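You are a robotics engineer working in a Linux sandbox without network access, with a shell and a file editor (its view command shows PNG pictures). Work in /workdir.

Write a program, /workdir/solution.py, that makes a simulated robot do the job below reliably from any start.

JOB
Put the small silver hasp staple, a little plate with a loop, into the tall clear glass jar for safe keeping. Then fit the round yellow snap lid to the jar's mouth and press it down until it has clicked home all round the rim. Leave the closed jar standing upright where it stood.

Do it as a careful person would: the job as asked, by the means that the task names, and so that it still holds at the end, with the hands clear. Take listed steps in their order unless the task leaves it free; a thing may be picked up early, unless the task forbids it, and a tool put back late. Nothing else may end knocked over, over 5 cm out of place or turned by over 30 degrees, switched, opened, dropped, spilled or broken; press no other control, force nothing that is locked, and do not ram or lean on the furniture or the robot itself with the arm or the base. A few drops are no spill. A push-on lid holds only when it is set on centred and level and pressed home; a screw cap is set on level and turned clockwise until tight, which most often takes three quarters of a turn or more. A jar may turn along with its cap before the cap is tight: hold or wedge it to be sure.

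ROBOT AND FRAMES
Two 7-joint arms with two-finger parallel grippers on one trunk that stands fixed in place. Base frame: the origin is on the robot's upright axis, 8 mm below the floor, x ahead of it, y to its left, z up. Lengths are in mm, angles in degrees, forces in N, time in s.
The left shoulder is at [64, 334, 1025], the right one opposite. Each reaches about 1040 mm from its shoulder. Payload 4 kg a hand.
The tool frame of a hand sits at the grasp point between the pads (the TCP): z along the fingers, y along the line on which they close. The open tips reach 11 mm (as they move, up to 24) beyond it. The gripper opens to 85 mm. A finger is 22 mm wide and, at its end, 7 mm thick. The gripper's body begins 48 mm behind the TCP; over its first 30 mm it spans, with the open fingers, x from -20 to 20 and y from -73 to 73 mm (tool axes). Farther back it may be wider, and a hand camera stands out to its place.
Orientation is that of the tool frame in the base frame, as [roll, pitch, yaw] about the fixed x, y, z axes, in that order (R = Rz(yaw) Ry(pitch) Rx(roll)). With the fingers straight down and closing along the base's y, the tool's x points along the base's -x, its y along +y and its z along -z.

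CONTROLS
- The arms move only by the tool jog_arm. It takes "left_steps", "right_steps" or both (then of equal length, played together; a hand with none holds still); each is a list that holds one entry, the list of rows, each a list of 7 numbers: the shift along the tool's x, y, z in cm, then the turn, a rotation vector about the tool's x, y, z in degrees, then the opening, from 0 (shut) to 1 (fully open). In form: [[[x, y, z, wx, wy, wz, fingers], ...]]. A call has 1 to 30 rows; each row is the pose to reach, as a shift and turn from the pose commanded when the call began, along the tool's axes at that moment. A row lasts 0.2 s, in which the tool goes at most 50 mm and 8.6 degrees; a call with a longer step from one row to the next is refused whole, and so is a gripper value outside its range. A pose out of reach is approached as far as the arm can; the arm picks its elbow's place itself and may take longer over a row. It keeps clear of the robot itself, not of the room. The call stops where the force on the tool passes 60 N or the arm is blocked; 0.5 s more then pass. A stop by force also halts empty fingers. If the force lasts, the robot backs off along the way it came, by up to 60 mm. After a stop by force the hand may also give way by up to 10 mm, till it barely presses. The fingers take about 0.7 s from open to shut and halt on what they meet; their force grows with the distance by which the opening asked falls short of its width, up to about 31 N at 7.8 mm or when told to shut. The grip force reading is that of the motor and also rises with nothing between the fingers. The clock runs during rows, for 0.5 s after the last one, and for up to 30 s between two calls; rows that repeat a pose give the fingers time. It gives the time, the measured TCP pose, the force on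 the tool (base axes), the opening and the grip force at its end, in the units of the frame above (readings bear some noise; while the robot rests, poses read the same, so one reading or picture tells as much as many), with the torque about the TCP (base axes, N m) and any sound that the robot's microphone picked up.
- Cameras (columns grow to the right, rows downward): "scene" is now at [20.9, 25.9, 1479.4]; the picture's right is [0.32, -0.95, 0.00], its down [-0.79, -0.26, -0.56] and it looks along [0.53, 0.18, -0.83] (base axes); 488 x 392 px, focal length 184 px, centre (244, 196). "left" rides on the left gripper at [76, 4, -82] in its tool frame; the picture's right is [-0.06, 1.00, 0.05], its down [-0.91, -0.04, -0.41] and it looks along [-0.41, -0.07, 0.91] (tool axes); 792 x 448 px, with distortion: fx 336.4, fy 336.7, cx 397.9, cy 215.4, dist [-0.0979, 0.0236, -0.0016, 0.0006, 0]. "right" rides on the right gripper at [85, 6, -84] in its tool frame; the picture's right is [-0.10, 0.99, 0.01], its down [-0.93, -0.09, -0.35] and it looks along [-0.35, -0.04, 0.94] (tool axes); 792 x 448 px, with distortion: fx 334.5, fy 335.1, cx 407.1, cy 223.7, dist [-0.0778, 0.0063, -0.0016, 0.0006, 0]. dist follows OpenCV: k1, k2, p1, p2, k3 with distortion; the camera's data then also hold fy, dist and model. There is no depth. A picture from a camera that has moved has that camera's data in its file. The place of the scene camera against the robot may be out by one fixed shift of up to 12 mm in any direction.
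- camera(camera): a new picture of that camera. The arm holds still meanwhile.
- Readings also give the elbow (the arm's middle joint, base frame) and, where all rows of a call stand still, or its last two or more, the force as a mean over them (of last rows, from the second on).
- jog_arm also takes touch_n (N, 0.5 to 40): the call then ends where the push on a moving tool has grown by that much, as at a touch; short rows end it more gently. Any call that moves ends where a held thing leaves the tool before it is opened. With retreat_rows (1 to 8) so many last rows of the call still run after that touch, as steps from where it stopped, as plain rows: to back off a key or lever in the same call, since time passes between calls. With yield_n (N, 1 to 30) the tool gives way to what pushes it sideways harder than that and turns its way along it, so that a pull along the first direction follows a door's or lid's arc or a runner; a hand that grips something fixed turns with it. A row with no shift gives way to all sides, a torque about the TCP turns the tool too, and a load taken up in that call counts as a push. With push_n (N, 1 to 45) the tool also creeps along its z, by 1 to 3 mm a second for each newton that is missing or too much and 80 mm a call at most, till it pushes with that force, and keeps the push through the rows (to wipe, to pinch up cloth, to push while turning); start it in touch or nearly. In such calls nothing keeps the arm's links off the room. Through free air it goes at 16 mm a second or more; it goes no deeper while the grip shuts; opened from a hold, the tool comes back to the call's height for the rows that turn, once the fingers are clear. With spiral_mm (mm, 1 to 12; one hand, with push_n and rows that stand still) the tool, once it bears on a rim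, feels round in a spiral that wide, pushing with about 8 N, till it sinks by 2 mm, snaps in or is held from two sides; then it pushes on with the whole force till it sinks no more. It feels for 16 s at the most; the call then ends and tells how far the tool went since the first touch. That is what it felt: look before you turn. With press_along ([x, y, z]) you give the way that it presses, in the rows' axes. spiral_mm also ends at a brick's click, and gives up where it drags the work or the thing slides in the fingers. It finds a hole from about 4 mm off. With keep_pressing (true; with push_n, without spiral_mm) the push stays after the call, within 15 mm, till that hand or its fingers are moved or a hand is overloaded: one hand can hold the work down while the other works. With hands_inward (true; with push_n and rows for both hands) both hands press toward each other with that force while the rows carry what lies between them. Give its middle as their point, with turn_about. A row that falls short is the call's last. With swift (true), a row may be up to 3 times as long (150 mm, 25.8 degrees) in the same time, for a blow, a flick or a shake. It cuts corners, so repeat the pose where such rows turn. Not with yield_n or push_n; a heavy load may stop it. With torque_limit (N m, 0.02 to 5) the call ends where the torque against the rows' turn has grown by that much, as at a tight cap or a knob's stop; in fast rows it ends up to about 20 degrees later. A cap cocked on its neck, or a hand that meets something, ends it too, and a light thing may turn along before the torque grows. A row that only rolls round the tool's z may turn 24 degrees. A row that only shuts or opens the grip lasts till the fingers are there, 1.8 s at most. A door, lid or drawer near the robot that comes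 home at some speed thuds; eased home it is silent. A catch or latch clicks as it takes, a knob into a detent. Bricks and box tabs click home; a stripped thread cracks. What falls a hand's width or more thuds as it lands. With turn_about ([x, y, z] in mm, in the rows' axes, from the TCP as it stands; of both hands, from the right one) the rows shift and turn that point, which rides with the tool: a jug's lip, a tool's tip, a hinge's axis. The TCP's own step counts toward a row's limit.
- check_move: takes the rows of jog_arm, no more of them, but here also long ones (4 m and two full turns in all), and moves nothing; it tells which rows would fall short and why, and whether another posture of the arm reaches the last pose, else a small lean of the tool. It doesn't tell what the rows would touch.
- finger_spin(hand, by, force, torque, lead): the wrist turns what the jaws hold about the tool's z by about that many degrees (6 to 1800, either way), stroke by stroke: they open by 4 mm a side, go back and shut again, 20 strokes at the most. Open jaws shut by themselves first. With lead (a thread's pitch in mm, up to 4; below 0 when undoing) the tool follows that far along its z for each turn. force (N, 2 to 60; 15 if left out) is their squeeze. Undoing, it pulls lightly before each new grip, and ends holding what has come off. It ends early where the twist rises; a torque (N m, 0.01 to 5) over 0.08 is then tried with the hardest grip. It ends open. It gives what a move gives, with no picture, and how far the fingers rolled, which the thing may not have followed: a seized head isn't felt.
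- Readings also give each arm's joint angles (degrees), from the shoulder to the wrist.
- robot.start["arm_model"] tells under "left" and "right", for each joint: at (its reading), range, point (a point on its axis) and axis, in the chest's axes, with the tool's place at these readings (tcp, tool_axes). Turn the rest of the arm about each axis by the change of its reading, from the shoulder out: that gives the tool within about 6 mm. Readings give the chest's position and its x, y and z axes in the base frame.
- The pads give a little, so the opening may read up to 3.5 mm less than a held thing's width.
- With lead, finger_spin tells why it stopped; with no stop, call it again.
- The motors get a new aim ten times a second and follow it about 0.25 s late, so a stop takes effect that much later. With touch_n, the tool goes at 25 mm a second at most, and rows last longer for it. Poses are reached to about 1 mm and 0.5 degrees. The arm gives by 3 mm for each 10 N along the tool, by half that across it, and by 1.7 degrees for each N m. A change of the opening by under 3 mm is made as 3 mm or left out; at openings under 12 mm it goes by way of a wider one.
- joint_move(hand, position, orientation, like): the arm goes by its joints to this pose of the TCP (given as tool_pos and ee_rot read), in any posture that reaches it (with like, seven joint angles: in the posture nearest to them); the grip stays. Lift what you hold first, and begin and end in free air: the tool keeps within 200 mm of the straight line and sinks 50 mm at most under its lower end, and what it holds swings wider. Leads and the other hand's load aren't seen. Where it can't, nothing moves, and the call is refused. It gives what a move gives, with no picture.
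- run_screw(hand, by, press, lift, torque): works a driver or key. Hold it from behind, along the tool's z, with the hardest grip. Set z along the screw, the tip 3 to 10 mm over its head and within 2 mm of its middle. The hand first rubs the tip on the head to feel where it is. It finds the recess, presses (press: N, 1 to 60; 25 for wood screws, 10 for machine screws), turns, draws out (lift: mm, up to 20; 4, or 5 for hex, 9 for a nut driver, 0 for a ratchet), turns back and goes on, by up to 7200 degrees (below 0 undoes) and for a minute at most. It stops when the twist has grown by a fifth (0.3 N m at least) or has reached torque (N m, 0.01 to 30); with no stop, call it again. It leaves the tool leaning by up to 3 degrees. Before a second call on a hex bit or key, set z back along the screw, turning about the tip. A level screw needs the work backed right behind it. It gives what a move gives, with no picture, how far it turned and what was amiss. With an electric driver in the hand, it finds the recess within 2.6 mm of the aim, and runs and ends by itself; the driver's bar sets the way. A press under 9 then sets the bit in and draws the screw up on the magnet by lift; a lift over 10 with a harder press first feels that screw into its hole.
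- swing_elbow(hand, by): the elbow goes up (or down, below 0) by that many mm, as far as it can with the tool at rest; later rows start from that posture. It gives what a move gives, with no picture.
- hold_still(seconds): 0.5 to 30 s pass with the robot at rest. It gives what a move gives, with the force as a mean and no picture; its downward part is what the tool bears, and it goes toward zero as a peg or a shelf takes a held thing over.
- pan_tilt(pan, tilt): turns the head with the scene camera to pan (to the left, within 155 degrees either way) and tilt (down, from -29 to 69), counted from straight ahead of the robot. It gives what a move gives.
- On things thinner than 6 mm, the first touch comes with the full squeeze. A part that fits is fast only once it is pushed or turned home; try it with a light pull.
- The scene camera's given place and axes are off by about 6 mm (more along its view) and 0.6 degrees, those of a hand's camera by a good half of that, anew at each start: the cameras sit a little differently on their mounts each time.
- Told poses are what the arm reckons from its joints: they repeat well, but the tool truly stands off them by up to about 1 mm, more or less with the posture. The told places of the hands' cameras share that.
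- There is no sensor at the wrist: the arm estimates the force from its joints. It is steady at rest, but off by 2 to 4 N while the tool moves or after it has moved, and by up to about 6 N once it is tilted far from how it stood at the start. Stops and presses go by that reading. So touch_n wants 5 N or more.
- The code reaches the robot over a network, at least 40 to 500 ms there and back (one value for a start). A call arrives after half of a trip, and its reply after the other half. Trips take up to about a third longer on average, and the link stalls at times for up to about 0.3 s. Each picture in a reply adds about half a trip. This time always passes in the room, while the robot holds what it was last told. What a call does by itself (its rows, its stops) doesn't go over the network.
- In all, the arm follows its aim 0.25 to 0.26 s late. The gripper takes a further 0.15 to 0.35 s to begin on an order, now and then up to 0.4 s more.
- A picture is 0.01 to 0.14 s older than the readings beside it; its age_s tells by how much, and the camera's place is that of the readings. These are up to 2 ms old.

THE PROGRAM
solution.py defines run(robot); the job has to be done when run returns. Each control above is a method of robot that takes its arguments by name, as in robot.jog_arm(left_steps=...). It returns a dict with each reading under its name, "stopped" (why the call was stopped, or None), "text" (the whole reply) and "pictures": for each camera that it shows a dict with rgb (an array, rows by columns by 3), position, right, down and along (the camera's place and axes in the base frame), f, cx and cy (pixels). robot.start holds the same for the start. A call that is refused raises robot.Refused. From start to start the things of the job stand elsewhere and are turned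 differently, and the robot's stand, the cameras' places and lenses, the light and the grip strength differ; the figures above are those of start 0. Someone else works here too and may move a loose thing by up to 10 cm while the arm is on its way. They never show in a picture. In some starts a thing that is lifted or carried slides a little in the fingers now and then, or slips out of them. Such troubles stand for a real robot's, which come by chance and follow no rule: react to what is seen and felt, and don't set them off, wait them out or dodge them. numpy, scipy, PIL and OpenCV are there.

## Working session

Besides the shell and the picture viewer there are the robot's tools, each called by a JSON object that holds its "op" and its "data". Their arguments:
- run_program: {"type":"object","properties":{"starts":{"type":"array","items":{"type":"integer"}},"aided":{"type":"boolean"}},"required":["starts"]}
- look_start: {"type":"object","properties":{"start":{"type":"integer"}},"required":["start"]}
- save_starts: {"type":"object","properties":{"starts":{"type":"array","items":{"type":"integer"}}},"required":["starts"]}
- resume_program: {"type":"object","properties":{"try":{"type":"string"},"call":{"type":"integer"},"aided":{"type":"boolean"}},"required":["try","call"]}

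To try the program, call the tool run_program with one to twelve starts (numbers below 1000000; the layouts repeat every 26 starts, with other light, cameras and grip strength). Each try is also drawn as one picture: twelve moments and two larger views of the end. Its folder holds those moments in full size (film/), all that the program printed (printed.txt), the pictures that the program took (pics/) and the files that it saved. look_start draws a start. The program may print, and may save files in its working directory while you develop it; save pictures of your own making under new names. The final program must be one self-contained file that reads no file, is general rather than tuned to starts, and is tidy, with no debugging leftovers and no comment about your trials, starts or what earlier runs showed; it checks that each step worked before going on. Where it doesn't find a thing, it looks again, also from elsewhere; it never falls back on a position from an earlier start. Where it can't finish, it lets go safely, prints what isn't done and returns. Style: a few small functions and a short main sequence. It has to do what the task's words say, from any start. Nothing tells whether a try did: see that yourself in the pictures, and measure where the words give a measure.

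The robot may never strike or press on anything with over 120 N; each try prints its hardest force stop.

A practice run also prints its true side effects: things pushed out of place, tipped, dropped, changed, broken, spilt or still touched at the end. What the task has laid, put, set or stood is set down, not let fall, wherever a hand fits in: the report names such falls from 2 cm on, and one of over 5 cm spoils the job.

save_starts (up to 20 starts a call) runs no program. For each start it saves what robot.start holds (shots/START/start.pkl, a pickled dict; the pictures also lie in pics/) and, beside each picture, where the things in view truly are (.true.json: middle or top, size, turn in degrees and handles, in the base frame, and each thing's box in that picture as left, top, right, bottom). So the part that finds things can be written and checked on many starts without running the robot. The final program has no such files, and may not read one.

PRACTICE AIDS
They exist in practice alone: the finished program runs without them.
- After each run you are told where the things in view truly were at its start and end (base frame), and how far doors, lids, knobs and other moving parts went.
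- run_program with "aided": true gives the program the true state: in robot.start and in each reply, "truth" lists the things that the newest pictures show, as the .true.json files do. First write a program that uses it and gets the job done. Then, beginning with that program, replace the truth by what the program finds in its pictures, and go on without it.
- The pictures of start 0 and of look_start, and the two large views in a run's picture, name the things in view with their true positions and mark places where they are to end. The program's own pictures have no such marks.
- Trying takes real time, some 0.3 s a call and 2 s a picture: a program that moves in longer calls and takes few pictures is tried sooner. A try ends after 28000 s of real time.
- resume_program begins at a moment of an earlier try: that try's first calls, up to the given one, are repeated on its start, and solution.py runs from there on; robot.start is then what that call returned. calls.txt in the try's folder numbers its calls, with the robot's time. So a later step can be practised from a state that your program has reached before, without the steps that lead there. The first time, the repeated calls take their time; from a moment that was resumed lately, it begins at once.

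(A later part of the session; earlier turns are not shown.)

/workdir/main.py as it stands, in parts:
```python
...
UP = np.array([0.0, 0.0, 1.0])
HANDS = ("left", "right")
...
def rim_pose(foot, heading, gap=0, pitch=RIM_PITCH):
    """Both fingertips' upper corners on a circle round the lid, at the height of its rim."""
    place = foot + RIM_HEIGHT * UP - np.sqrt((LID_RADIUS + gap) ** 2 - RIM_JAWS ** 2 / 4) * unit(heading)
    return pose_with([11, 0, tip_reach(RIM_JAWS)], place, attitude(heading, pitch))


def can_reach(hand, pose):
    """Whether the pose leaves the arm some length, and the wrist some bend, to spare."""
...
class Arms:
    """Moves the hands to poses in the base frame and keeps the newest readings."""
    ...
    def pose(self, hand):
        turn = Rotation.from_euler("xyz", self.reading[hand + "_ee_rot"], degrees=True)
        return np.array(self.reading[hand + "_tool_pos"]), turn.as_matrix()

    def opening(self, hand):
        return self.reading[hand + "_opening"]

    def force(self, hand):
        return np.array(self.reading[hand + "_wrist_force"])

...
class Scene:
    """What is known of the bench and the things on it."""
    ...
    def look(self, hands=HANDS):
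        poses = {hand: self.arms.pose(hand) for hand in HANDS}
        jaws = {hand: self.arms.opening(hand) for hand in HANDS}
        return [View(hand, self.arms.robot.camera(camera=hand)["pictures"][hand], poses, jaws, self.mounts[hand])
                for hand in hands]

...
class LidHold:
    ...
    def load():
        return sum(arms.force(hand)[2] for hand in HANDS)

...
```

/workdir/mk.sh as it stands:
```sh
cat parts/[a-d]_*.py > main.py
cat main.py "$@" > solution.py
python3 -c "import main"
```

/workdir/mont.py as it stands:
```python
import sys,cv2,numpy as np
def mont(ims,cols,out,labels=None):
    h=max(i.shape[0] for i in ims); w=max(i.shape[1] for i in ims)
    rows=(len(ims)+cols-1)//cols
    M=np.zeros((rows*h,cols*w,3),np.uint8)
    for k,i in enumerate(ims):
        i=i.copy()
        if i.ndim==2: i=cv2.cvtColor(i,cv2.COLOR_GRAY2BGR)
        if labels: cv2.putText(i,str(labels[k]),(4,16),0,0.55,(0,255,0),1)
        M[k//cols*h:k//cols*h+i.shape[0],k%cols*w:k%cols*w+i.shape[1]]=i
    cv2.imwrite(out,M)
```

```bash
cd /workdir && cat > pv.py <<'E'
import sys,glob,json,cv2,numpy as np
from mont import mont
def lst(d):
    return sorted(glob.glob(f'runs/{d}/pics/*.png'))
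def show(items,cols=4,k=0.5):
    ims=[]
    for d,n in items:
        f=glob.glob(f'runs/{d}/pics/{n:03d}_*.png')[0]; im=cv2.resize(cv2.imread(f),None,fx=k,fy=k,interpolation=cv2.INTER_AREA)
        cv2.putText(im,f'{d[9:]} {n}',(3,14),0,0.5,(255,255,255)); ims.append(im)
    mont(ims,cols,'tmp/a.png')
if __name__=='__main__':
    for d in sys.argv[1:]:
        print(d,' '.join(f"{f.split('/')[-1][:5]}:{','.join(str(round(x)) for x in json.load(open(f[:-3]+'json'))['position'])}" for f in lst(d) if 'left' in f))
E
cat runs/041_start1003/pics/000_left.json | head -c 400; echo; python3 pv.py 041_start1003 041_start4102 041_start61
```

```text
{"position": [333.1, 201.9, 1222.1], "right": [0.0008, 0.9982, 0.0602], "down": [0.9119, -0.0254, 0.4097], "along": [0.4105, 0.0545, -0.9103], "f": 379.1, "cx": 390.3, "cy": 213.0, "fy": 379.0, "dist": [-0.0316, -0.0065, 0.0004, 0.0001, 0], "model": "radial", "age_s": 0.08}
041_start1003 000_l:333,202,1222 006_l:505,309,1205 013_l:616,109,1186 020_l:668,475,1163 024_l:654,498,1171 036_l:524,378,1205 043_l:635,179,1185 050_l:688,545,1163 054_l:654,497,1172 067_l:654,497,1172 071_l:654,497,1172 080_l:524,378,1205 087_l:636,179,1186 093_l:688,544,1163 096_l:696,-206,1134 100_l:695,-207,921 118_l:524,378,1205 124_l:635,179,1186 130_l:688,544,1163 133_l:765,151,1134 137_l:764,149,1086 149_l:524,378,1205 155_l:636,179,1186 160_l:688,545,1163 164_l:765,154,1135 167_l:765,154,1086 179_l:524,378,1205 185_l:635,179,1186 190_l:688,544,1163 193_l:767,154,1135 197_l:764,152,1087 208_l:524,378,1205 214_l:635,179,1186 220_l:688,545,1163 223_l:766,157,1135 226_l:765,155,1089 238_l:524,378,1205 243_l:635,178,1186 249_l:689,545,1163 252_l:768,157,1135 255_l:766,153,1088 267_l:524,378,1205 272_l:635,179,1186 278_l:687,545,1163 281_l:770,159,1135 284_l:769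,154,1089 295_l:524,378,1205 301_l:635,179,1185 306_l:688,544,1163 309_l:771,158,1135 313_l:770,156,1088
041_start4102 000_l:460,64,1206 006_l:506,308,1201 013_l:617,110,1181 020_l:670,472,1159 024_l:670,20,1117 028_l:670,18,952 038_l:763,-165,1122 042_l:764,-165,1044 053_l:506,309,1201 060_l:617,110,1182 067_l:670,473,1159 071_l:620,-250,1119 075_l:620,-250,906 090_l:742,-108,1059 094_l:742,-98,1059 101_l:507,310,1201 107_l:618,110,1182 113_l:669,473,1159 120_l:527,380,1201 126_l:637,180,1182 132_l:690,542,1159 139_l:527,220,1201 145_l:637,21,1182 151_l:690,383,1159 157_l:447,309,1201 163_l:557,110,1182 169_l:610,473,1159 175_l:507,309,1201 181_l:617,110,1182 186_l:670,473,1159 193_l:527,380,1201 199_l:637,181,1182 204_l:690,543,1159 211_l:527,219,1201 216_l:637,20,1182 222_l:690,382,1159
041_start61 000_l:308,240,1224 006_l:504,315,1206 013_l:613,114,1188 020_l:674,477,1164 024_l:758,272,1132 028_l:758,272,967 037_l:524,384,1206 044_l:632,184,1188 051_l:694,548,1164 055_l:732,427,1133 059_l:733,427,967 068_l:835,147,1127 072_l:834,147,1040 081_l:524,385,1206 088_l:632,185,1188 094_l:694,548,1164 101_l:523,384,1206 107_l:632,185,1187 113_l:694,548,1164 116_l:750,-98,1134 120_l:750,-98,922 137_l:523,385,1206 143_l:633,185,1188 149_l:693,549,1164 152_l:760,-36,1135 155_l:760,-36,921 172_l:524,384,1206 177_l:632,184,1187 183_l:692,548,1164 196_l:524,385,1206 202_l:632,185,1188 208_l:694,548,1164 211_l:762,-76,1134 214_l:761,-78,922 228_l:770,204,1074 232_l:770,214,1075 247_l:776,204,1130
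```

```bash
cd /workdir && python3 -c "
from pv import *
show([('041_start1003',n) for n in (124,125,137,138)]+[('041_start4102',n) for n in (90,91,94,95)]+[('041_start4102',n) for n in (101,113,120,132)])"; sed -n '76,98p' runs/041_start4102/calls.txt | cut -c1-110 | tr '\n' ';'; echo; sed -n '100,114p' runs/041_start1003/calls.txt | cut -c1-110| tr '\n' ';'; echo;  sed -n '120,133p;155,168p' runs/041_start61/calls.txt | cut -c1-110| tr '\n' ';'
```

```text
76 199.5 s joint_move;77 200.3 s jog_arm;78 200.3 s camera;79 200.4 s camera;80 207.6 s joint_move;81 215.1 s joint_move;82 215.9 s jog_arm;83 215.9 s camera;84 216.0 s camera;85 223.8 s joint_move;86 232.1 s joint_move;87 232.8 s jog_arm;88 232.9 s camera;89 232.9 s camera;90 235.7 s jog_arm;91 241.8 s joint_move;92 245.4 s joint_move;93 246.2 s jog_arm;94 246.2 s camera;95 246.3 s camera;96 253.2 s joint_move;97 262.1 s joint_move;98 262.9 s jog_arm;
100 289.8 s joint_move;101 298.5 s joint_move;102 299.3 s jog_arm;103 299.3 s camera;104 299.4 s camera;105 305.0 s jog_arm;106 305.0 s camera;107 305.1 s camera;108 307.6 s jog_arm;109 307.7 s camera;110 307.8 s camera;111 310.0 s jog_arm;112 311.6 s jog_arm;113 313.1 s jog_arm;114 314.3 s jog_arm;
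120 383.0 s jog_arm;121 383.2 s camera;122 383.4 s camera;123 393.0 s jog_arm;124 393.2 s camera;125 393.4 s camera;126 395.4 s jog_arm;127 397.1 s jog_arm;128 398.6 s jog_arm;129 399.9 s jog_arm;130 402.1 s jog_arm;131 406.5 s jog_arm;132 407.9 s jog_arm;133 409.2 s jog_arm;155 486.5 s jog_arm;156 489.1 s jog_arm;157 491.0 s jog_arm;158 495.8 s joint_move;159 500.9 s joint_move;160 501.8 s jog_arm;161 501.9 s camera;162 502.2 s camera;163 510.4 s joint_move;164 519.4 s joint_move;165 520.3 s jog_arm;166 520.6 s camera;167 520.9 s camera;168 529.7 s joint_move;
```

View /workdir/tmp/a.png

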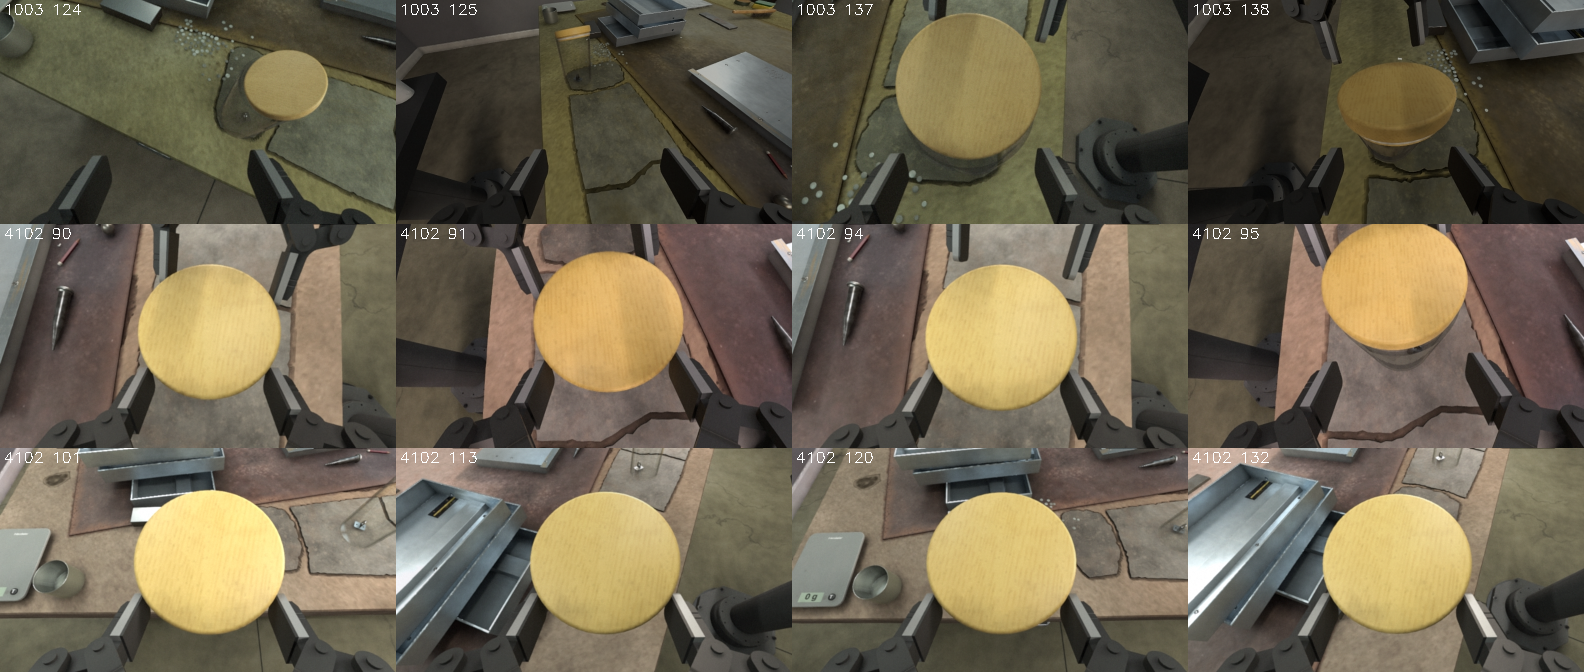

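```bash
cd /workdir && cat > cl.sh <<'E'
awk -v a=$2 -v b=$3 '$1>=a && $1<=b {printf "%s:%s%.1f ", $1, substr($4,1,3), $2-t} {t=$2}' runs/$1/calls.txt; echo
E
sh cl.sh 041_start61 84 160; sh cl.sh 041_start4102 46 74; sh cl.sh 041_start1003 60 90; python3 -c "
from pv import *
show([('041_start61',n) for n in (120,137,155,156,172,177,196,202)])"; cat runs/041_start61/printed.txt
```

```text
84:joi8.7 85:joi8.3 86:jog0.8 87:cam0.2 88:cam0.3 89:jog6.3 90:cam0.2 91:cam0.3 92:jog9.3 93:cam0.2 94:cam0.2 95:jog2.0 96:jog1.7 97:jog1.5 98:jog1.4 99:jog3.4 100:jog4.7 101:jog1.7 102:jog1.3 103:jog1.5 104:jog1.1 105:joi5.6 106:joi8.2 107:jog0.9 108:cam0.2 109:cam0.2 110:joi8.3 111:joi9.2 112:jog0.8 113:cam0.3 114:cam0.2 115:joi8.8 116:joi8.1 117:jog0.9 118:cam0.1 119:cam0.5 120:jog6.2 121:cam0.2 122:cam0.2 123:jog9.6 124:cam0.2 125:cam0.2 126:jog2.0 127:jog1.7 128:jog1.5 129:jog1.3 130:jog2.2 131:jog4.4 132:jog1.4 133:jog1.3 134:jog1.4 135:jog1.3 136:joi4.6 137:joi8.3 138:jog0.8 139:cam0.2 140:cam0.3 141:joi8.3 142:joi8.9 143:jog0.9 144:cam0.2 145:cam0.2 146:joi8.8 147:joi8.1 148:jog0.8 149:cam0.2 150:cam0.2 151:jog9.6 152:jog8.3 153:jog2.5 154:jog1.3 155:jog2.1 156:jog2.6 157:jog1.9 158:joi4.8 159:joi5.1 160:jog0.9 
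46:joi7.7 47:joi8.3 48:jog0.7 49:cam0.1 50:cam0.1 51:jog7.0 52:cam0.0 53:cam0.1 54:jog9.2 55:cam0.0 56:cam0.1 57:jog1.8 58:jog1.6 59:jog1.2 60:jog1.1 61:jog2.2 62:jog3.3 63:jog2.4 64:jog2.3 65:jog1.8 66:jog1.4 67:jog3.3 68:cam0.1 69:cam0.1 70:jog1.6 71:jog1.3 72:cam0.1 73:cam0.1 74:jog1.4 
60:jog0.8 61:cam0.1 62:cam0.0 63:joi8.1 64:joi8.9 65:jog0.7 66:cam0.1 67:cam0.1 68:joi8.5 69:joi9.6 70:jog0.8 71:cam0.0 72:cam0.1 73:jog7.0 74:cam0.0 75:cam0.1 76:jog9.2 77:cam0.1 78:cam0.1 79:jog1.8 80:jog1.6 81:jog1.8 82:jog1.7 83:jog2.7 84:jog3.4 85:jog4.2 86:jog3.9 87:jog1.2 88:jog1.4 89:jog0.9 90:joi5.3 
stow_staple: the staple is not seen where it was sought
stow_staple: the staple was not heard to land
close_jar: the lid is not between the hands
close_jar: the lid is not between the hands
Done: the staple is in the jar and the lid has snapped home.
```

View /workdir/tmp/a.png

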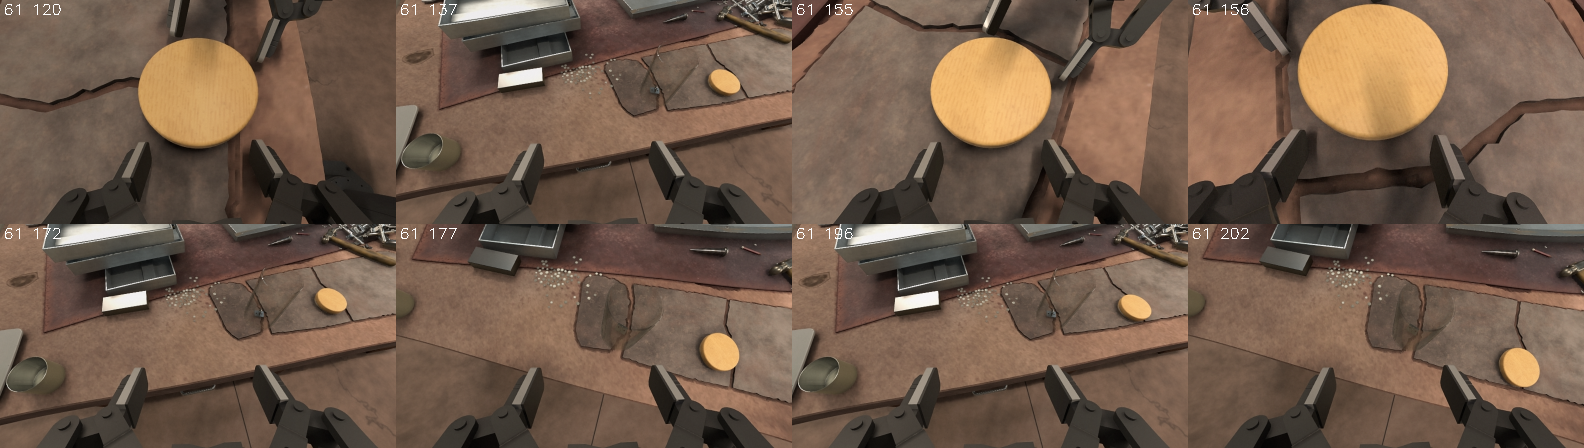

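```bash
cd /workdir && cat > e14.py <<'E'
def _run(robot):
    arms = Arms(robot); scene = Scene(arms)
    r=robot.start
    print(r['stopped'],[(arms.pose(h)[0],arms.force(h),arms.opening(h),r[h+'_grasp_force']) for h in HANDS])
    scene.look(); print(_T.get('lid'))
E
sh mk.sh parts/z_dev.py e14.py
```

```text
(no output)
```

{"op": "resume_program", "data": {"try": "041_start61", "call": 100, "aided": true}}

```text
start 61: the program ran to its end; ended at 320 s after 2 calls; force stops 0; side effects: jar/cap is still touched; picture: runs/043_start61/film.png
truly, at the start (base frame, mm): hasp staple middle [747.0, 303.0, 795.0], turned 11.0 degrees; glass storage jar middle [777.0, 157.0, 866.0], turned -143.0 degrees
truly, at the end (base frame, mm): hasp staple middle [786.0, 156.0, 800.0], turned -104.0 degrees; glass storage jar middle [777.0, 157.0, 866.0], turned -143.0 degrees; lid middle [762.0, -162.0, 980.0], turned -80.0 degrees; rivet middle [1090.0, -320.0, 786.0], turned -79.0 degrees; hole punch middle [1138.0, -42.0, 793.0], turned 2.0 degrees; ball-pein hammer middle [1064.0, -371.0, 796.0], turned 43.0 degrees; spare bolt guide middle [1106.0, -389.0, 789.0], turned 10.0 degrees
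truly, parts that move: hinge leaf turns from 0 (shut) to -180 (open) degrees: 0 at the start, 0 to 0 on the way, 0 at the end; hinge leaf turns from 0 (shut) to -180 (open) degrees: -58.9 at the start, -58.9 to -58.9 on the way, -58.9 at the end; hinge leaf turns from 0 (shut) to -180 (open) degrees: 0 at the start, 0 to 0 on the way, 0 at the end; hinge leaf turns from 0 (shut) to -180 (open) degrees: -18.6 at the start, -18.6 to -18.6 on the way, -18.6 at the end; hinge leaf turns from 0 (shut) to -180 (open) degrees: -53.9 at the start, -53.9 to -53.9 on the way, -53.9 at the end; hinge leaf turns from 0 (shut) to -180 (open) degrees: 0 at the start, 0 to 0 on the way, 0 at the end; left drawer slides from 0 (shut) to 330 (open) mm: 0 at the start, 0 to 0 on the way, 0 at the end; hinge leaf turns from 0 (shut) to -180 (open) degrees: 0 at the start, 0 to 0 on the way, 0 at the end
None [(array([ 753.3, -118.9,  992.5]), array([-3.2, 15.8, -0.6]), 77.7, 13.4), (array([ 751. , -206.6,  989.5]), array([  2.6, -12.6,  -1.7]), 80.3, 26.9)]
([764.0, -167.0, 979.0], 2, -80.0)
```

{"op": "resume_program", "data": {"try": "041_start61", "call": 131, "aided": true}}

```text
start 61: the program ran to its end; ended at 406 s after 2 calls; force stops 0; side effects: none; picture: runs/044_start61/film.png
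truly, at the start (base frame, mm): hasp staple middle [747.0, 303.0, 795.0], turned 11.0 degrees; glass storage jar middle [777.0, 157.0, 866.0], turned -143.0 degrees
truly, at the end (base frame, mm): hasp staple middle [786.0, 156.0, 800.0], turned -104.0 degrees; glass storage jar middle [777.0, 157.0, 866.0], turned -143.0 degrees; lid middle [793.0, -37.0, 796.0], turned -77.0 degrees; hole punch middle [1138.0, -42.0, 793.0], turned 2.0 degrees; punched disc middle [931.0, 260.0, 784.0], turned -25.0 degrees; punched disc middle [930.0, 273.0, 784.0], turned -36.0 degrees
None [(array([ 768.3,  -66.6, 1013.7]), array([0.9, 0.4, 0.5]), 76.3, 0.1), (array([ 778.4, -123.3, 1003.6]), array([0.4, 2. , 0. ]), 76.3, 0.0)]
([793.0, -37.0, 796.0], 0, -77.0)
```

```bash
cd /workdir && for f in e10.py e11.py e12.py; do echo "## $f"; cat $f | cut -c1-200; done; cat ops.py; grep -h 'RIM_PITCH, RIM_JAWS.* = ' runs/0[12]*/solution.py | uniq -c; for r in runs/018* runs/019* runs/020* runs/021*; do echo "## $r"; head -24 $r/printed.txt | cut -c1-170; done
```

```text
## e10.py


def run(robot):
    np.set_printoptions(precision=1, suppress=True, linewidth=200)
    arms = Arms(robot); arms.jaws=dict.fromkeys(HANDS,74)
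    def tr(h):
        return [(t['centre'],t['tilt'],t['yaw']) for t in robot.camera(camera=h).get('truth') if t['name']=='lid']
    def rep():
        c=np.vstack([arms.corners(h,1) for h in HANDS])
        print(arms.reading['clock'],[arms.opening(h) for h in HANDS],[arms.reading[h+'_grasp_force'] for h in HANDS],'P %.1f'%((arms.force('left')-arms.force('right'))[1]/2),c.mean(0),tr('left'),(arms
    rep()
    for d in (60,60,45,0,-45,45,-60,-60):
        arms.move(arms.shifted(HANDS,d*UP),step=15,give=40); rep()
## e11.py


def run(robot):
    np.set_printoptions(precision=1, suppress=True, linewidth=200)
    arms = Arms(robot); arms.jaws=dict.fromkeys(HANDS,80)
    def tr():
        return [(t['centre'],t['tilt'],t['yaw']) for t in robot.camera(camera='left').get('truth') if t['name']=='lid'][0]
    def rep():
        print('%.0f/%.0f g%.0f/%.0f P%.0f%s'%(*[arms.opening(h) for h in HANDS],*[arms.reading[h+'_grasp_force'] for h in HANDS],hold.pressure()-hold.idle,'!' if arms.reading['stopped'] else ''),end='
    hd=np.array([bearing(arms.pose(h)[1][:,2]) for h in HANDS]).round()
    _f=LidHold.feel
    def f(self): rep(); return _f(self)
    LidHold.feel=f
    for pinch in (77,):
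        L=np.array(tr()[0])-12.6*UP
        arms.move(round_lid(L,hd,1),jaws=80,step=4,rest=2)
        hold=LidHold(arms,hd)
        for lift,j in ((0,80),(0,80),(0,pinch),(20,pinch)): hold.move(L+lift*UP,4,j)
        for d in ((0,0,190),(0,60,190),(0,0,30),(0,0,190),(0,0,30),(0,0,190),(0,0,30)):
            try: felt=hold.move(L+d,15); t=tr(); print('sl%.0f t%d'%(felt[2]+12.6-t[0][2],t[1]))
            except Setback: return
        print('\n',pinch,felt+12.6*UP,tr())
        hold.move(L,4); hold.release(); print(L,tr())
## e12.py


def run(robot):
    np.set_printoptions(precision=1, suppress=True, linewidth=200)
    arms = Arms(robot)
    scene=Scene(arms); L=np.array([708,69,777.])
    def tr(z=769): return match_lid(scene.look(),np.r_[L[:2],z],(15,15,15))
    hd=np.array([-78.,84])
    def mv(foot,sq,jaws=None,step=4):
        arms.move({h:rim_pose(foot-SIDE[h]*sq*hold.across(),k,-8.6) for h,k in zip(HANDS,hd)},jaws=jaws,step=step,rest=2,give=40)
        c=np.vstack([arms.corners(h,1) for h in HANDS]); m=c.mean(0)
        print('%.0f/%.0f P%.0f r%.1f z%.1f%s'%(*[arms.opening(h) for h in HANDS],hold.pressure()-hold.idle,span(c-m).mean(),m[2]-777,'!' if arms.reading['stopped'] else ''),end=' | ')
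    arms.move(round_lid(np.array([708,69,980.]),hd,14),jaws=80)
    for up in (3,4.5,6):
        L=np.r_[tr()[0][:2],777+up]
        arms.move(round_lid(L,hd,14),jaws=80,step=15)
        hold=LidHold(arms,hd)
        mv(L,0);mv(L,8);mv(L,14);mv(L,14,76);mv(L+20*UP,14);mv(L+60*UP,14,step=15);print(tr(829))
        mv(L,14,step=8); hold.release()
import re,glob,sys,numpy as np
for d in sorted(sum((glob.glob('runs/%s_start*'%r) for r in sys.argv[1:]),[])):
    try: L=open(d+'/log.txt').read().split('\n')
    except: continue
    o=[];left=0
    for i,l in enumerate(L):
        if re.match(r'[\d.]+ move/',l):
            o.append([float(re.search(r'op ([\d.]+)',L[i+k]).group(1)) for k in (1,2)]); left+='left the tool' in l
    if o:
        o=np.array(o); pc=[l for l in L if 'plan_carry' in l][0]
        print(d[5:],len(o),'jump',abs(np.diff(o,axis=0)).mean(0).round(1),'min',o.min(0),'max',o.max(0),'left',left,re.findall(r'-?\d+',pc))
      2 RIM_PITCH, RIM_JAWS, RIM_HEIGHT, RIM_GAP, RIM_SQUEEZE = 45, 60, 18.5, 12, 13
     27 RIM_PITCH, RIM_JAWS, RIM_HEIGHT, RIM_GAP, RIM_FORCE = 45, 60, 18.5, 12, 13
     22 RIM_PITCH, RIM_JAWS, RIM_PINCH, RIM_HEIGHT, RIM_GAP, RIM_FORCE = 45, 80, 74, 18, 14, 14
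## runs/018_start0
80: 71.4 71.1 dz-1 t0
## runs/018_start1
80: 71.2 71.2 dz0 t0
## runs/018_start10
Traceback (most recent call last):
  File "solution.py", line 802, in run
    z=T['lid']['foot_top_z'][0]
      ~^^^^^^^
KeyError: 'lid'
## runs/018_start12
80: 71.3 71.3 dz0 t0
## runs/018_start2
80: 71.1 71.1 dz-1 t0
## runs/018_start3
80: 79.2 70.8 dz0 t0
## runs/018_start5
80: 78.0 78.0 dz38 t0 | 74: 66.0 65.2 dz-1 t0
## runs/018_start7
80: 71.3 71.3 dz0 t0
## runs/019_start5
[([746.0, -158.0, 790.0], 0)] 61.2
[([746.0, -158.0, 790.0], 0)] 60.4
[([747.0, -158.0, 840.0], 0)] 61.2
[([747.0, -158.0, 840.0], 0)] 60.4
## runs/020_start0
Traceback (most recent call last):
  File "solution.py", line 803, in run
    L=np.r_[T['lid']['centre'][:2],T['lid']['foot_top_z'][0]]; hd=np.array([-81.,84])
            ~^^^^^^^
KeyError: 'lid'
## runs/021_start0
at [85.1, 85.1] [0.1, 0.1] P 0.0 [ 708.1 -156.1  808.3] [ 0.6  1.  -0.6 -1. ] 
shut [76.4, 71.1] [3.2, 4.1] P 5.5 [ 710.6 -156.   805.6] [ 1.2  1.3 -1.2 -1.3] 
sq6 [68.8, 70.3] [1.2, 1.2] P 2.8 [ 712.  -157.1  804.7] [ 0.8  0.7 -0.7 -0.7] stopped in row 1 (left hand): the held thing left the tool; the comman
sq [80.2, 75.2] [26.3, 17.8] P 14.2 [ 713.2 -156.8  805.4] [ 0.4  0.2 -0.3 -0.3] 
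up [80.2, 74.9] [25.9, 16.3] P 14.6 [ 713.1 -156.6  824.3] [ 0.3  0.1 -0.3 -0.2] 
up [77.5, 77.5] [19.0, 17.6] P 15.0 [ 713.6 -157.2  954.8] [-0.2 -0.3  0.1  0.3] 
([718.0, -157.0, 950.0], 1)
side [77.5, 77.5] [18.7, 17.2] P 15.3 [713.2 -56.8 954.4] [ 0.4  0.1 -0.2 -0.2] 
down [77.1, 77.5] [18.2, 16.8] P 14.4 [ 713.6 -157.6  834.9] [-0.6 -0.6  0.4  0.8] 
([718.0, -158.0, 830.0], 2)
down [77.1, 77.5] [18.4, 16.9] P 15.8 [ 713.5 -157.5  805.6] [-0.2 -0.3  0.2  0.3] 
ease [73.0, 71.4] [2.1, 8.0] P 3.2 [ 711.2 -157.2  804.6] [-0.8 -1.2  0.9  1.1] stopped in row 5 (left hand): the held thing left the tool; the comman
open [85.1, 85.1] [0.1, 0.1] P 0.6 [ 708.9 -155.2  807.5] [ 0.2  0.2 -0.2 -0.2] 
off [85.1, 85.1] [0.1, 0.0] P -0.1 [ 708.3 -155.4  807.7] [ 0.3  0.4 -0.4 -0.4] 
([713.0, -155.0, 800.0], 0)
at [85.1, 85.1] [0.0, 0.2] P 0.0 [ 708.5 -154.4  807.9] [ 0.2  0.3 -0.3 -0.3] 
shut [85.1, 85.1] [0.1, 0.0] P -0.2 [ 708.5 -154.4  807.8] [ 0.2  0.3 -0.2 -0.2] 
sq6 [85.1, 85.5] [0.0, 0.1] P 3.5 [ 708.4 -155.   807.6] [ 0.   0.2 -0.1 -0.1] 
sq [85.9, 85.9] [0.2, 0.8] P 12.5 [ 711.9 -155.5  807.7] [ 0.1  0.2 -0.2 -0. ] 
up [86.3, 86.3] [0.0, 0.2] P 12.0 [ 711.6 -155.8  827.3] [-0.1 -0.  -0.1  0.3] 
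up [86.3, 86.3] [0.0, 0.5] P 12.0 [ 711.6 -156.3  957. ] [ 0.2  0.2 -0.3 -0.1] 
([715.0, -156.0, 950.0], 0)
side [86.3, 86.3] [0.3, 0.2] P 11.9 [711.5 -55.8 957. ] [ 0.6  0.6 -0.6 -0.5] 
down [86.3, 86.3] [0.3, 0.4] P 10.7 [ 711.6 -155.6  836.6] [-0.1  0.1 -0.2  0.2] 
```

```bash
cd /workdir && tail -n +25 runs/021_start0/printed.txt | cut -c1-130 | head -24; python3 ops.py 022 023 039 042 | cut -c1-120; for r in runs/02[4-9]* runs/03[0-3]*; do echo "## $r"; head -c 500 $r/printed.txt; done
```

```text
([715.0, -156.0, 829.0], 1)
down [86.3, 86.3] [0.8, 0.8] P 10.7 [ 711.7 -155.4  807.9] [ 0.1  0.1 -0.3  0.1] 
ease [85.1, 85.1] [0.0, 0.0] P -0.4 [ 708.3 -154.9  807.9] [ 0.3  0.4 -0.3 -0.3] 
open [85.1, 85.1] [0.0, 0.0] P -0.3 [ 708.4 -154.9  807.9] [ 0.1  0.2 -0.2 -0.2] 
off [85.1, 85.1] [0.1, 0.1] P -0.5 [ 708.3 -154.7  807.8] [ 0.3  0.4 -0.3 -0.3] 
([712.0, -156.0, 800.0], 0)
022_start0 10 jump [0.5 0.4] min [80.9 80.9] max [85.1 82.8] left 0 ['-84', '84', '-84', '84']
022_start10 11 jump [0.7 0.4] min [81.6 83.1] max [86.1 86.1] left 0 ['-78', '90', '-78', '90']
022_start19 12 jump [0.3 0.9] min [80.  75.5] max [82.  81.5] left 0 ['-75', '60', '-75', '60']
022_start22 11 jump [0.1 0.1] min [81.2 80.8] max [81.9 81.5] left 0 ['-69', '69', '-69', '69']
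022_start25 10 jump [1.5 1.3] min [77.4 78.1] max [83.8 84.5] left 0 ['-48', '111', '-54', '105']
022_start5 10 jump [0.2 0.3] min [80.4 79.2] max [81.6 81.2] left 0 ['-81', '66', '-81', '66']
023_start37 11 jump [0.5 0.4] min [81.5 80. ] max [85.4 84.2] left 0 ['-42', '114', '-42', '114']
023_start40 10 jump [0.2 0.4] min [79.9 81.7] max [82.1 85.3] left 0 ['-84', '84', '-84', '84']
023_start41 11 jump [0.  0.1] min [81.2 80.8] max [81.5 81.5] left 0 ['-81', '84', '-84', '81']
023_start42 10 jump [0.6 1. ] min [76.3 72.8] max [81.5 81.5] left 0 ['-75', '87', '-84', '78']
023_start43 11 jump [0.  0.1] min [85.4 84.6] max [85.4 85.4] left 0 ['-81', '87', '-81', '87']
023_start44 16 jump [1.3 1.9] min [74.5 71.8] max [81.9 81.9] left 1 ['-78', '90', '-78', '90']
023_start46 12 jump [0.  0.1] min [81.3 81.3] max [81.7 82.1] left 0 ['-84', '84', '-84', '84']
023_start47 10 jump [0. 0.] min [81.6 81.6] max [81.6 81.6] left 0 ['-84', '84', '-84', '84']
023_start49 11 jump [0.3 0.8] min [81.9 81.9] max [84. 86.] left 0 ['-54', '105', '-54', '105']
023_start50 11 jump [0.4 0.4] min [78.8 78. ] max [82.  81.6] left 0 ['-81', '87', '-84', '84']
039_start52 12 jump [0.4 0.1] min [81.2 78.9] max [83.5 79.5] left 0 ['-84', '84', '-84', '84']
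039_start53 10 jump [0.  0.1] min [80.8 81.2] max [81.2 82. ] left 0 ['-63', '93', '-63', '93']
039_start55 10 jump [0.1 0.4] min [82.4 80.4] max [83.2 83.6] left 0 ['-63', '96', '-63', '96']
039_start57 10 jump [0.2 0.2] min [80.1 81.2] max [81.2 82.1] left 0 ['-81', '66', '-81', '66']
039_start59 10 jump [0.2 0.2] min [81.1 81.1] max [82. 82.] left 0 ['-60', '96', '-60', '96']
039_start60 10 jump [0.2 0.1] min [81.2 81.2] max [82.1 82.1] left 0 ['-63', '105', '-66', '102']
039_start62 10 jump [0. 0.] min [85.5 84.4] max [85.5 84.7] left 0 ['-78', '90', '-78', '90']
039_start64 10 jump [0.5 0. ] min [77.6 80.8] max [81.6 81.2] left 0 ['-60', '99', '-72', '87']
039_start65 13 jump [0.1 0.2] min [81.3 78.9] max [81.9 81.3] left 0 ['-54', '87', '-57', '84']
039_start77 10 jump [0.2 0.1] min [81.1 81.1] max [82.  81.6] left 0 ['-57', '102', '-57', '102']
042_start1003 11 jump [0.1 0.4] min [81.2 78.9] max [82.1 82.1] left 0 ['-81', '84', '-84', '81']
042_start4102 10 jump [0.4 0.4] min [78.  78.8] max [81.6 81.6] left 0 ['-84', '84', '-84', '84']
042_start61 18 jump [1.2 1. ] min [75.9 75.2] max [85.6 81.6] left 1 ['-81', '78', '-84', '75']
042_start71 14 jump [2.  2.2] min [74.8 76.8] max [81.3 85.3] left 1 ['-75', '60', '-75', '60']
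## runs/024_start44
172.2 [81.5, 80.3] [69.5, 58.5] P 14.6 [ 685.2 -295.4  822.4] [([689.0, -294.0, 817.0], 1, -52.0)] 
173.9 [81.5, 80.3] [68.9, 58.2] P 15.2 [ 685.4 -295.6  882.9] [([689.0, -294.0, 877.0], 1, -52.0)] 
176.3 [76.8, 76.0] [22.9, 18.3] P 21.0 [ 686.3 -296.8  941.7] [([691.0, -296.0, 936.0], 1, -55.0)] 
177.8 [76.8, 75.7] [22.8, 17.7] P 19.9 [ 686.4 -296.3  986.1] [([691.0, -295.0, 981.0], 0, -55.0)] 
178.7 [76.8, 75.7] [22.4, 17.6] P 19.4 [ 686.3 -296.6  986.4] [([691.0, -296.0, 981.0], 0, -55.0)] 
## runs/025_start44
82/81 g5/4 P6 | 82/82 g20/20 P11 | 82/82 g20/20 P13 | 82/82 g20/20 P14 | 86/80 g8/10 P12 | 85/80 g42/11 P13 | 85/81 g41/14 P13 | 81/80 g12/13 P4! | 80/84 g0/2 P-1! | Traceback (most recent call last):
  File "<frozen runpy>", line 203, in _run_module_as_main
  File "<frozen runpy>", line 88, in _run_code
  File "solution.py", line 813, in run
    for d in ((0,0,190),(0,60,190),(0,0,30)## runs/026_start42
81/81 g5/4 P7 | 82/82 g9/7 P11 | 82/82 g17/9 P14 | 82/82 g17/10 P13 | 86/79 g10/9 P12 | 82/79 g16/10 P15 | 78/80 g0/0 P1! | Traceback (most recent call last):
  File "<frozen runpy>", line 203, in _run_module_as_main
  File "<frozen runpy>", line 88, in _run_code
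  File "solution.py", line 813, in run
    for d in ((0,0,190),(0,60,190),(0,0,30),(0,0,190),(0,0,30)): felt=hold.move(L+d,1## runs/027_start0
78/85 g7/5 P6 | 82/85 g17/18 P9 | 82/85 g17/17 P12 | 86/84 g18/17 P10 | 86/84 g18/18 P15 | 86/84 g18/18 P14 | 86/84 g18/17 P14 | 86/84 g17/17 P15 | 86/84 g17/17 P15 | 
 80 [ 717.3 -156.1  830. ] ([717.0, -157.0, 830.0], 2, -79.0)
86/84 g17/17 P14 | [ 713.  -156.   787.4] ([717.0, -158.0, 800.0], 0, -79.0)
78/85 g8/3 P5 | 82/85 g17/18 P10 | 82/83 g17/19 P13 | 82/83 g16/19 P14 | 82/83 g17/19 P14 | 82/83 g16/18 P15 | 82/83 g16/17 P13 | 82/83 g16/18 P15 | 82/83 g16/18 P13 | 
 77 [ 720.7 -160.   829.## runs/028_start10
85/85 g3/2 P2 | 84/81 g21/24 P14 | 84/81 g21/24 P13 | 82/86 g19/20 P12 | 86/86 g19/18 P12 | 86/86 g18/18 P15 | 84/86 g20/19 P15 | 84/86 g20/18 P15 | 84/86 g19/19 P15 | 
 80 [ 672.4 -143.1  821.3] ([673.0, -143.0, 820.0], 1, -83.0)
82/86 g19/19 P17 | [ 669.  -140.   778.4] ([673.0, -143.0, 791.0], 0, -81.0)
86/78 g3/0 P4 | 81/85 g25/18 P13 | 81/85 g24/25 P13 | 81/85 g23/24 P12 | 86/82 g23/20 P14 | 86/82 g23/19 P14 | 85/81 g23/18 P14 | 85/81 g22/18 P15 | 85/81 g22/18 P14 | 
 77 [ 675.8 -142.8  820## runs/029_start44
81/81 g4/4 P6 | 82/82 g20/19 P11 | 82/82 g43/42 P14 | 82/82 g42/40 P14 | 82/82 g42/39 P16 | sl-1 t1
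82/81 g42/38 P13 | sl-0 t0
86/78 g1/18 P12 | sl-0 t0
79/76 g21/19 P8! | 87/86 g71/70 P22 | sl1 t7
86/85 g69/61 P17 | sl1 t4
85/84 g63/68 P14 | sl1 t1
85/84 g61/65 P16 | sl1 t3

 77 [ 686.3 -293.   829.3] ([687.0, -293.0, 828.0], 3, -51.0)
85/83 g73/63 P14 | [ 685.  -292.   785.4] ([681.0, -292.0, 798.0], 0, -49.0)
## runs/030_start42
81/81 g5/4 P8 | 82/82 g8/7 P11 | 77/75 g0/2 P1! | 79/79 g17/19 P24 | 79/79 g17/19 P17 | 79/79 g16/19 P16 | sl-1 t1
79/79 g17/19 P13 | sl-2 t2
79/79 g14/18 P14 | sl-1 t2
76/76 g2/2 P2! | 77/78 g0/0 P1 | ## runs/031_start5
Traceback (most recent call last):
  File "solution.py", line 809, in run
    L=np.r_[tr()[0][:2],777+up]
            ~~^^
  File "solution.py", line 801, in tr
    return [(t['centre'],t['tilt'],t['yaw']) for t in robot.camera(camera='left').get('truth') if t['name']=='lid'][0]
Traceback (most recent call last):
  File "solution.py", line 809, in run
    L=np.r_[tr()[0][:2],777+up]
            ~~^^
  File "solution.py", line 801, in tr
    return [(t['centre'],t['tilt'],t['yaw']) for t in robot.camera(camera='left').get('truth') if t['name']=='lid'][0]
80/80 P1 r45.2 z22.5 | 81/82 P7 r44.6 z23.0 | 86/83 P11 r44.5 z24.7 | 86/83 P12 r44.5 z24.7 | 86/82 P10 r44.4 z41.8 | 86/82 P11 r44.4 z81.3 | (array([708.6,  72.4, 828.4]), np.float32(0.5278814))
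85/82 P12 r44.3 z24.7 | 80/80 P1 r44.8 z24.0 | 81/81 P5 r44.0 z24.3 | 82/82 P14 r44.0 z24.7 | 82/82 P15 r44.0 z24.8 | 82/82 P12 r44.1 z43.0 | 82/82 P13 r44.0 z83.1 | (array([710.8,  72.4, 830.9]), np.float32(0.5663943))
82/82 P13 r44.0 z24.7 | 80/80 P-0 r44.9 z25.3 | 81/81 P5 r43.5 z25.5 | 82/82 P13 r43
```

```bash
cd /workdir && sh cl.sh 041_start61 172 211; python3 -c "
from pv import *
show([('041_start61',n) for n in (214,215,228,229,232,233,247,248)])"
```

```text
172:cam0.2 173:jog7.2 174:cam0.2 175:cam0.2 176:jog10.2 177:cam0.1 178:cam0.3 179:jog2.0 180:jog1.6 181:jog1.5 182:jog1.3 183:jog2.2 184:jog3.5 185:jog3.1 186:jog3.1 187:jog2.1 188:jog1.4 189:jog3.5 190:cam0.2 191:cam0.2 192:jog1.8 193:jog1.5 194:cam0.1 195:cam0.3 196:jog1.4 197:jog1.5 198:jog2.3 199:jog1.7 200:jog1.5 201:jog1.5 202:jog1.5 203:jog1.5 204:jog1.5 205:jog3.6 206:jog0.9 207:jog2.0 208:cam0.1 209:cam0.3 210:jog0.9 211:jog4.5 
```

View /workdir/tmp/a.png

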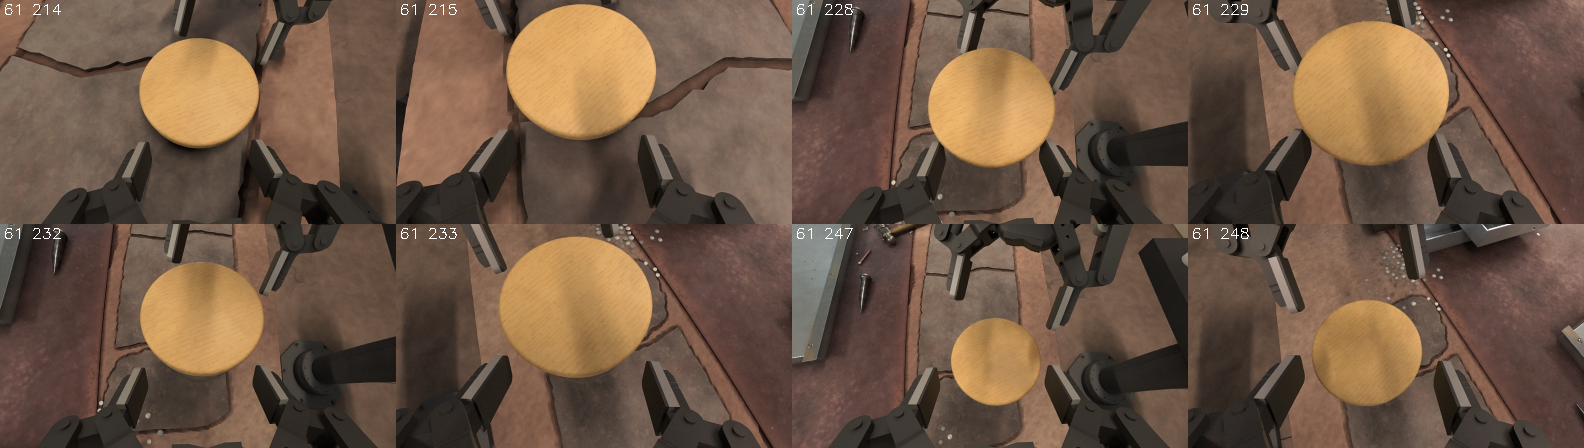

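{"op": "resume_program", "data": {"try": "041_start61", "call": 178}}

```text
start 61: the program ran to its end; ended at 556 s after 2 calls; force stops 0; side effects: jar/cap is still touched; picture: runs/045_start61/film.png
truly, at the start (base frame, mm): hasp staple middle [747.0, 303.0, 795.0], turned 11.0 degrees; glass storage jar middle [777.0, 157.0, 866.0], turned -143.0 degrees
truly, at the end (base frame, mm): glass storage jar middle [777.0, 157.0, 866.0], turned -143.0 degrees; lid middle [794.0, -37.0, 796.0], turned -77.0 degrees; ball-pein hammer middle [1064.0, -371.0, 796.0], turned 43.0 degrees; hole punch middle [1138.0, -42.0, 793.0], turned 2.0 degrees; sheet offcut middle [963.0, -568.0, 789.0], turned -94.0 degrees
None [(array([761.1, -80.6, 825. ]), array([1. , 1.9, 1.8]), 80.3, 0.9), (array([ 771.5, -199.4,  814.7]), array([0.3, 1.7, 0.1]), 80.3, 0.0)]
None
```

{"op": "resume_program", "data": {"try": "041_start61", "call": 211}}

```text
start 61: the program ran to its end; ended at 610 s after 2 calls; force stops 0; side effects: none; picture: runs/046_start61/film.png
truly, at the start (base frame, mm): hasp staple middle [747.0, 303.0, 795.0], turned 11.0 degrees; glass storage jar middle [777.0, 157.0, 866.0], turned -143.0 degrees
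truly, at the end (base frame, mm): hasp staple middle [786.0, 156.0, 800.0], turned -104.0 degrees; glass storage jar middle [777.0, 157.0, 866.0], turned -143.0 degrees; old punched disc middle [844.0, 403.0, 784.0], turned -17.0 degrees; old punched disc middle [798.0, 332.0, 784.0], turned -58.0 degrees; old punched disc middle [852.0, 395.0, 784.0], turned -44.0 degrees; punched disc middle [849.0, 385.0, 784.0], turned -55.0 degrees; punched disc middle [850.0, 374.0, 784.0], turned 137.0 degrees; old punched disc middle [812.0, 324.0, 784.0], turned -119.0 degrees; steel backing bar middle [866.0, 575.0, 797.0], turned -86.0 degrees; old punched disc middle [864.0, 398.0, 784.0], turned -16.0 degrees; old punched disc middle [863.0, 386.0, 784.0], turned -4.0 degrees; punched disc middle [858.0, 365.0, 784.0], turned -70.0 degrees; punched disc middle [878.0, 395.0, 784.0], turned -21.0 degrees; old punched disc middle [874.0, 385.0, 784.0], turned -46.0 degrees; punched disc middle [886.0, 414.0, 784.0], turned 125.0 degrees; punched disc middle [897.0, 433.0, 784.0], turned -12.0 degrees
truly, parts that move: left drawer slides from 0 (shut) to 330 (open) mm: 0 at the start, 0 to 0 on the way, 0 at the end
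None [(array([ 669.6,  470.5, 1081.1]), array([ 0.6,  0.3, -0.2]), 84.7, 0.2), (array([ 669.7, -449.7, 1071.6]), array([-1.9,  2.3, -1.1]), 85.1, 0.1)]
None
```

```bash
cd /workdir && sh mk.sh && cat data.py | head -20; cat > t45.py <<'E'
import main,json,glob
from main import *
J={}
for s in range(26):
    for f in glob.glob(f'shots/{s}/pics/*.true.json'):
        T=json.load(open(f)); T=T if isinstance(T,list) else T.get('things',T)
        for t in T:
            if t['name']=='glass storage jar': J[s]=np.array(t['centre'])-82*UP
def w(jar,reach,pitch,h):
    main.ARM_REACH=reach; main.RIM_JAWS=85
    fr=[[k for k in range(-114,115) if can_reach(hand,rim_pose(jar+h*UP,k,0,pitch))] for hand in HANDS]
    return max(fr[1])-min(fr[0])
if __name__=='__main__':
  for s,j in J.items():
    r=[w(j,*a) for a in ((718,45,190),(725,45,190),(725,45,178),(730,45,178),(725,40,178),(725,35,178),(725,50,178))]
    if r[0]<165: print(s,j,r)
  print(len(J))
E
python3 t45.py
```

```text
import pickle,glob,time,sys
import numpy as np
np.set_printoptions(precision=2,suppress=True,linewidth=200)
def raw(s):
    f=[f for f in sorted(glob.glob(f'runs/01[234]_start{s}/views.pkl'))][-1]
    pics=pickle.load(open(f,'rb')); T={}
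    for p in pics:
        for t in p['truth'] or []: T[t['name']]=t
    j=T['glass storage jar']; l=T['lid']; st=T['hasp staple']
    z0=np.mean([j['foot_top_z'][0],l['centre'][2]-12.65,l['foot_top_z'][1]-25.3,st['centre'][2]-10.7,st['foot_top_z'][1]-21.4])
    return pics,dict(z=z0,J=np.r_[j['centre'][:2],z0],L=np.r_[l['centre'][:2],z0],S=np.r_[st['centre'][:2],z0],yaw=st['yaw'],all=T)
def load(s,stage,View):
    pics,T=raw(s); z,M,N=pickle.load(open('cal.pkl','rb'))[s][stage]
    V=[View(p['cam'],p,p['tool'],p['opening'],M[p['cam']]) for p in pics]
    for v,n in zip(V,N): v.nudge=n
    return V,z,T
2 [796. 110. 781.] [156, 160, 161, 163, 165, 168, 156]
5 [765. 258. 777.] [149, 153, 155, 158, 160, 164, 147]
9 [777. 157. 784.] [160, 164, 164, 168, 169, 172, 159]
13 [ 763. -179.  780.] [164, 167, 169, 171, 172, 176, 164]
19 [798. 238. 787.] [134, 139, 141, 144, 148, 153, 127]
22 [845.  18. 781.] [137, 141, 143, 145, 148, 152, 134]
26
```

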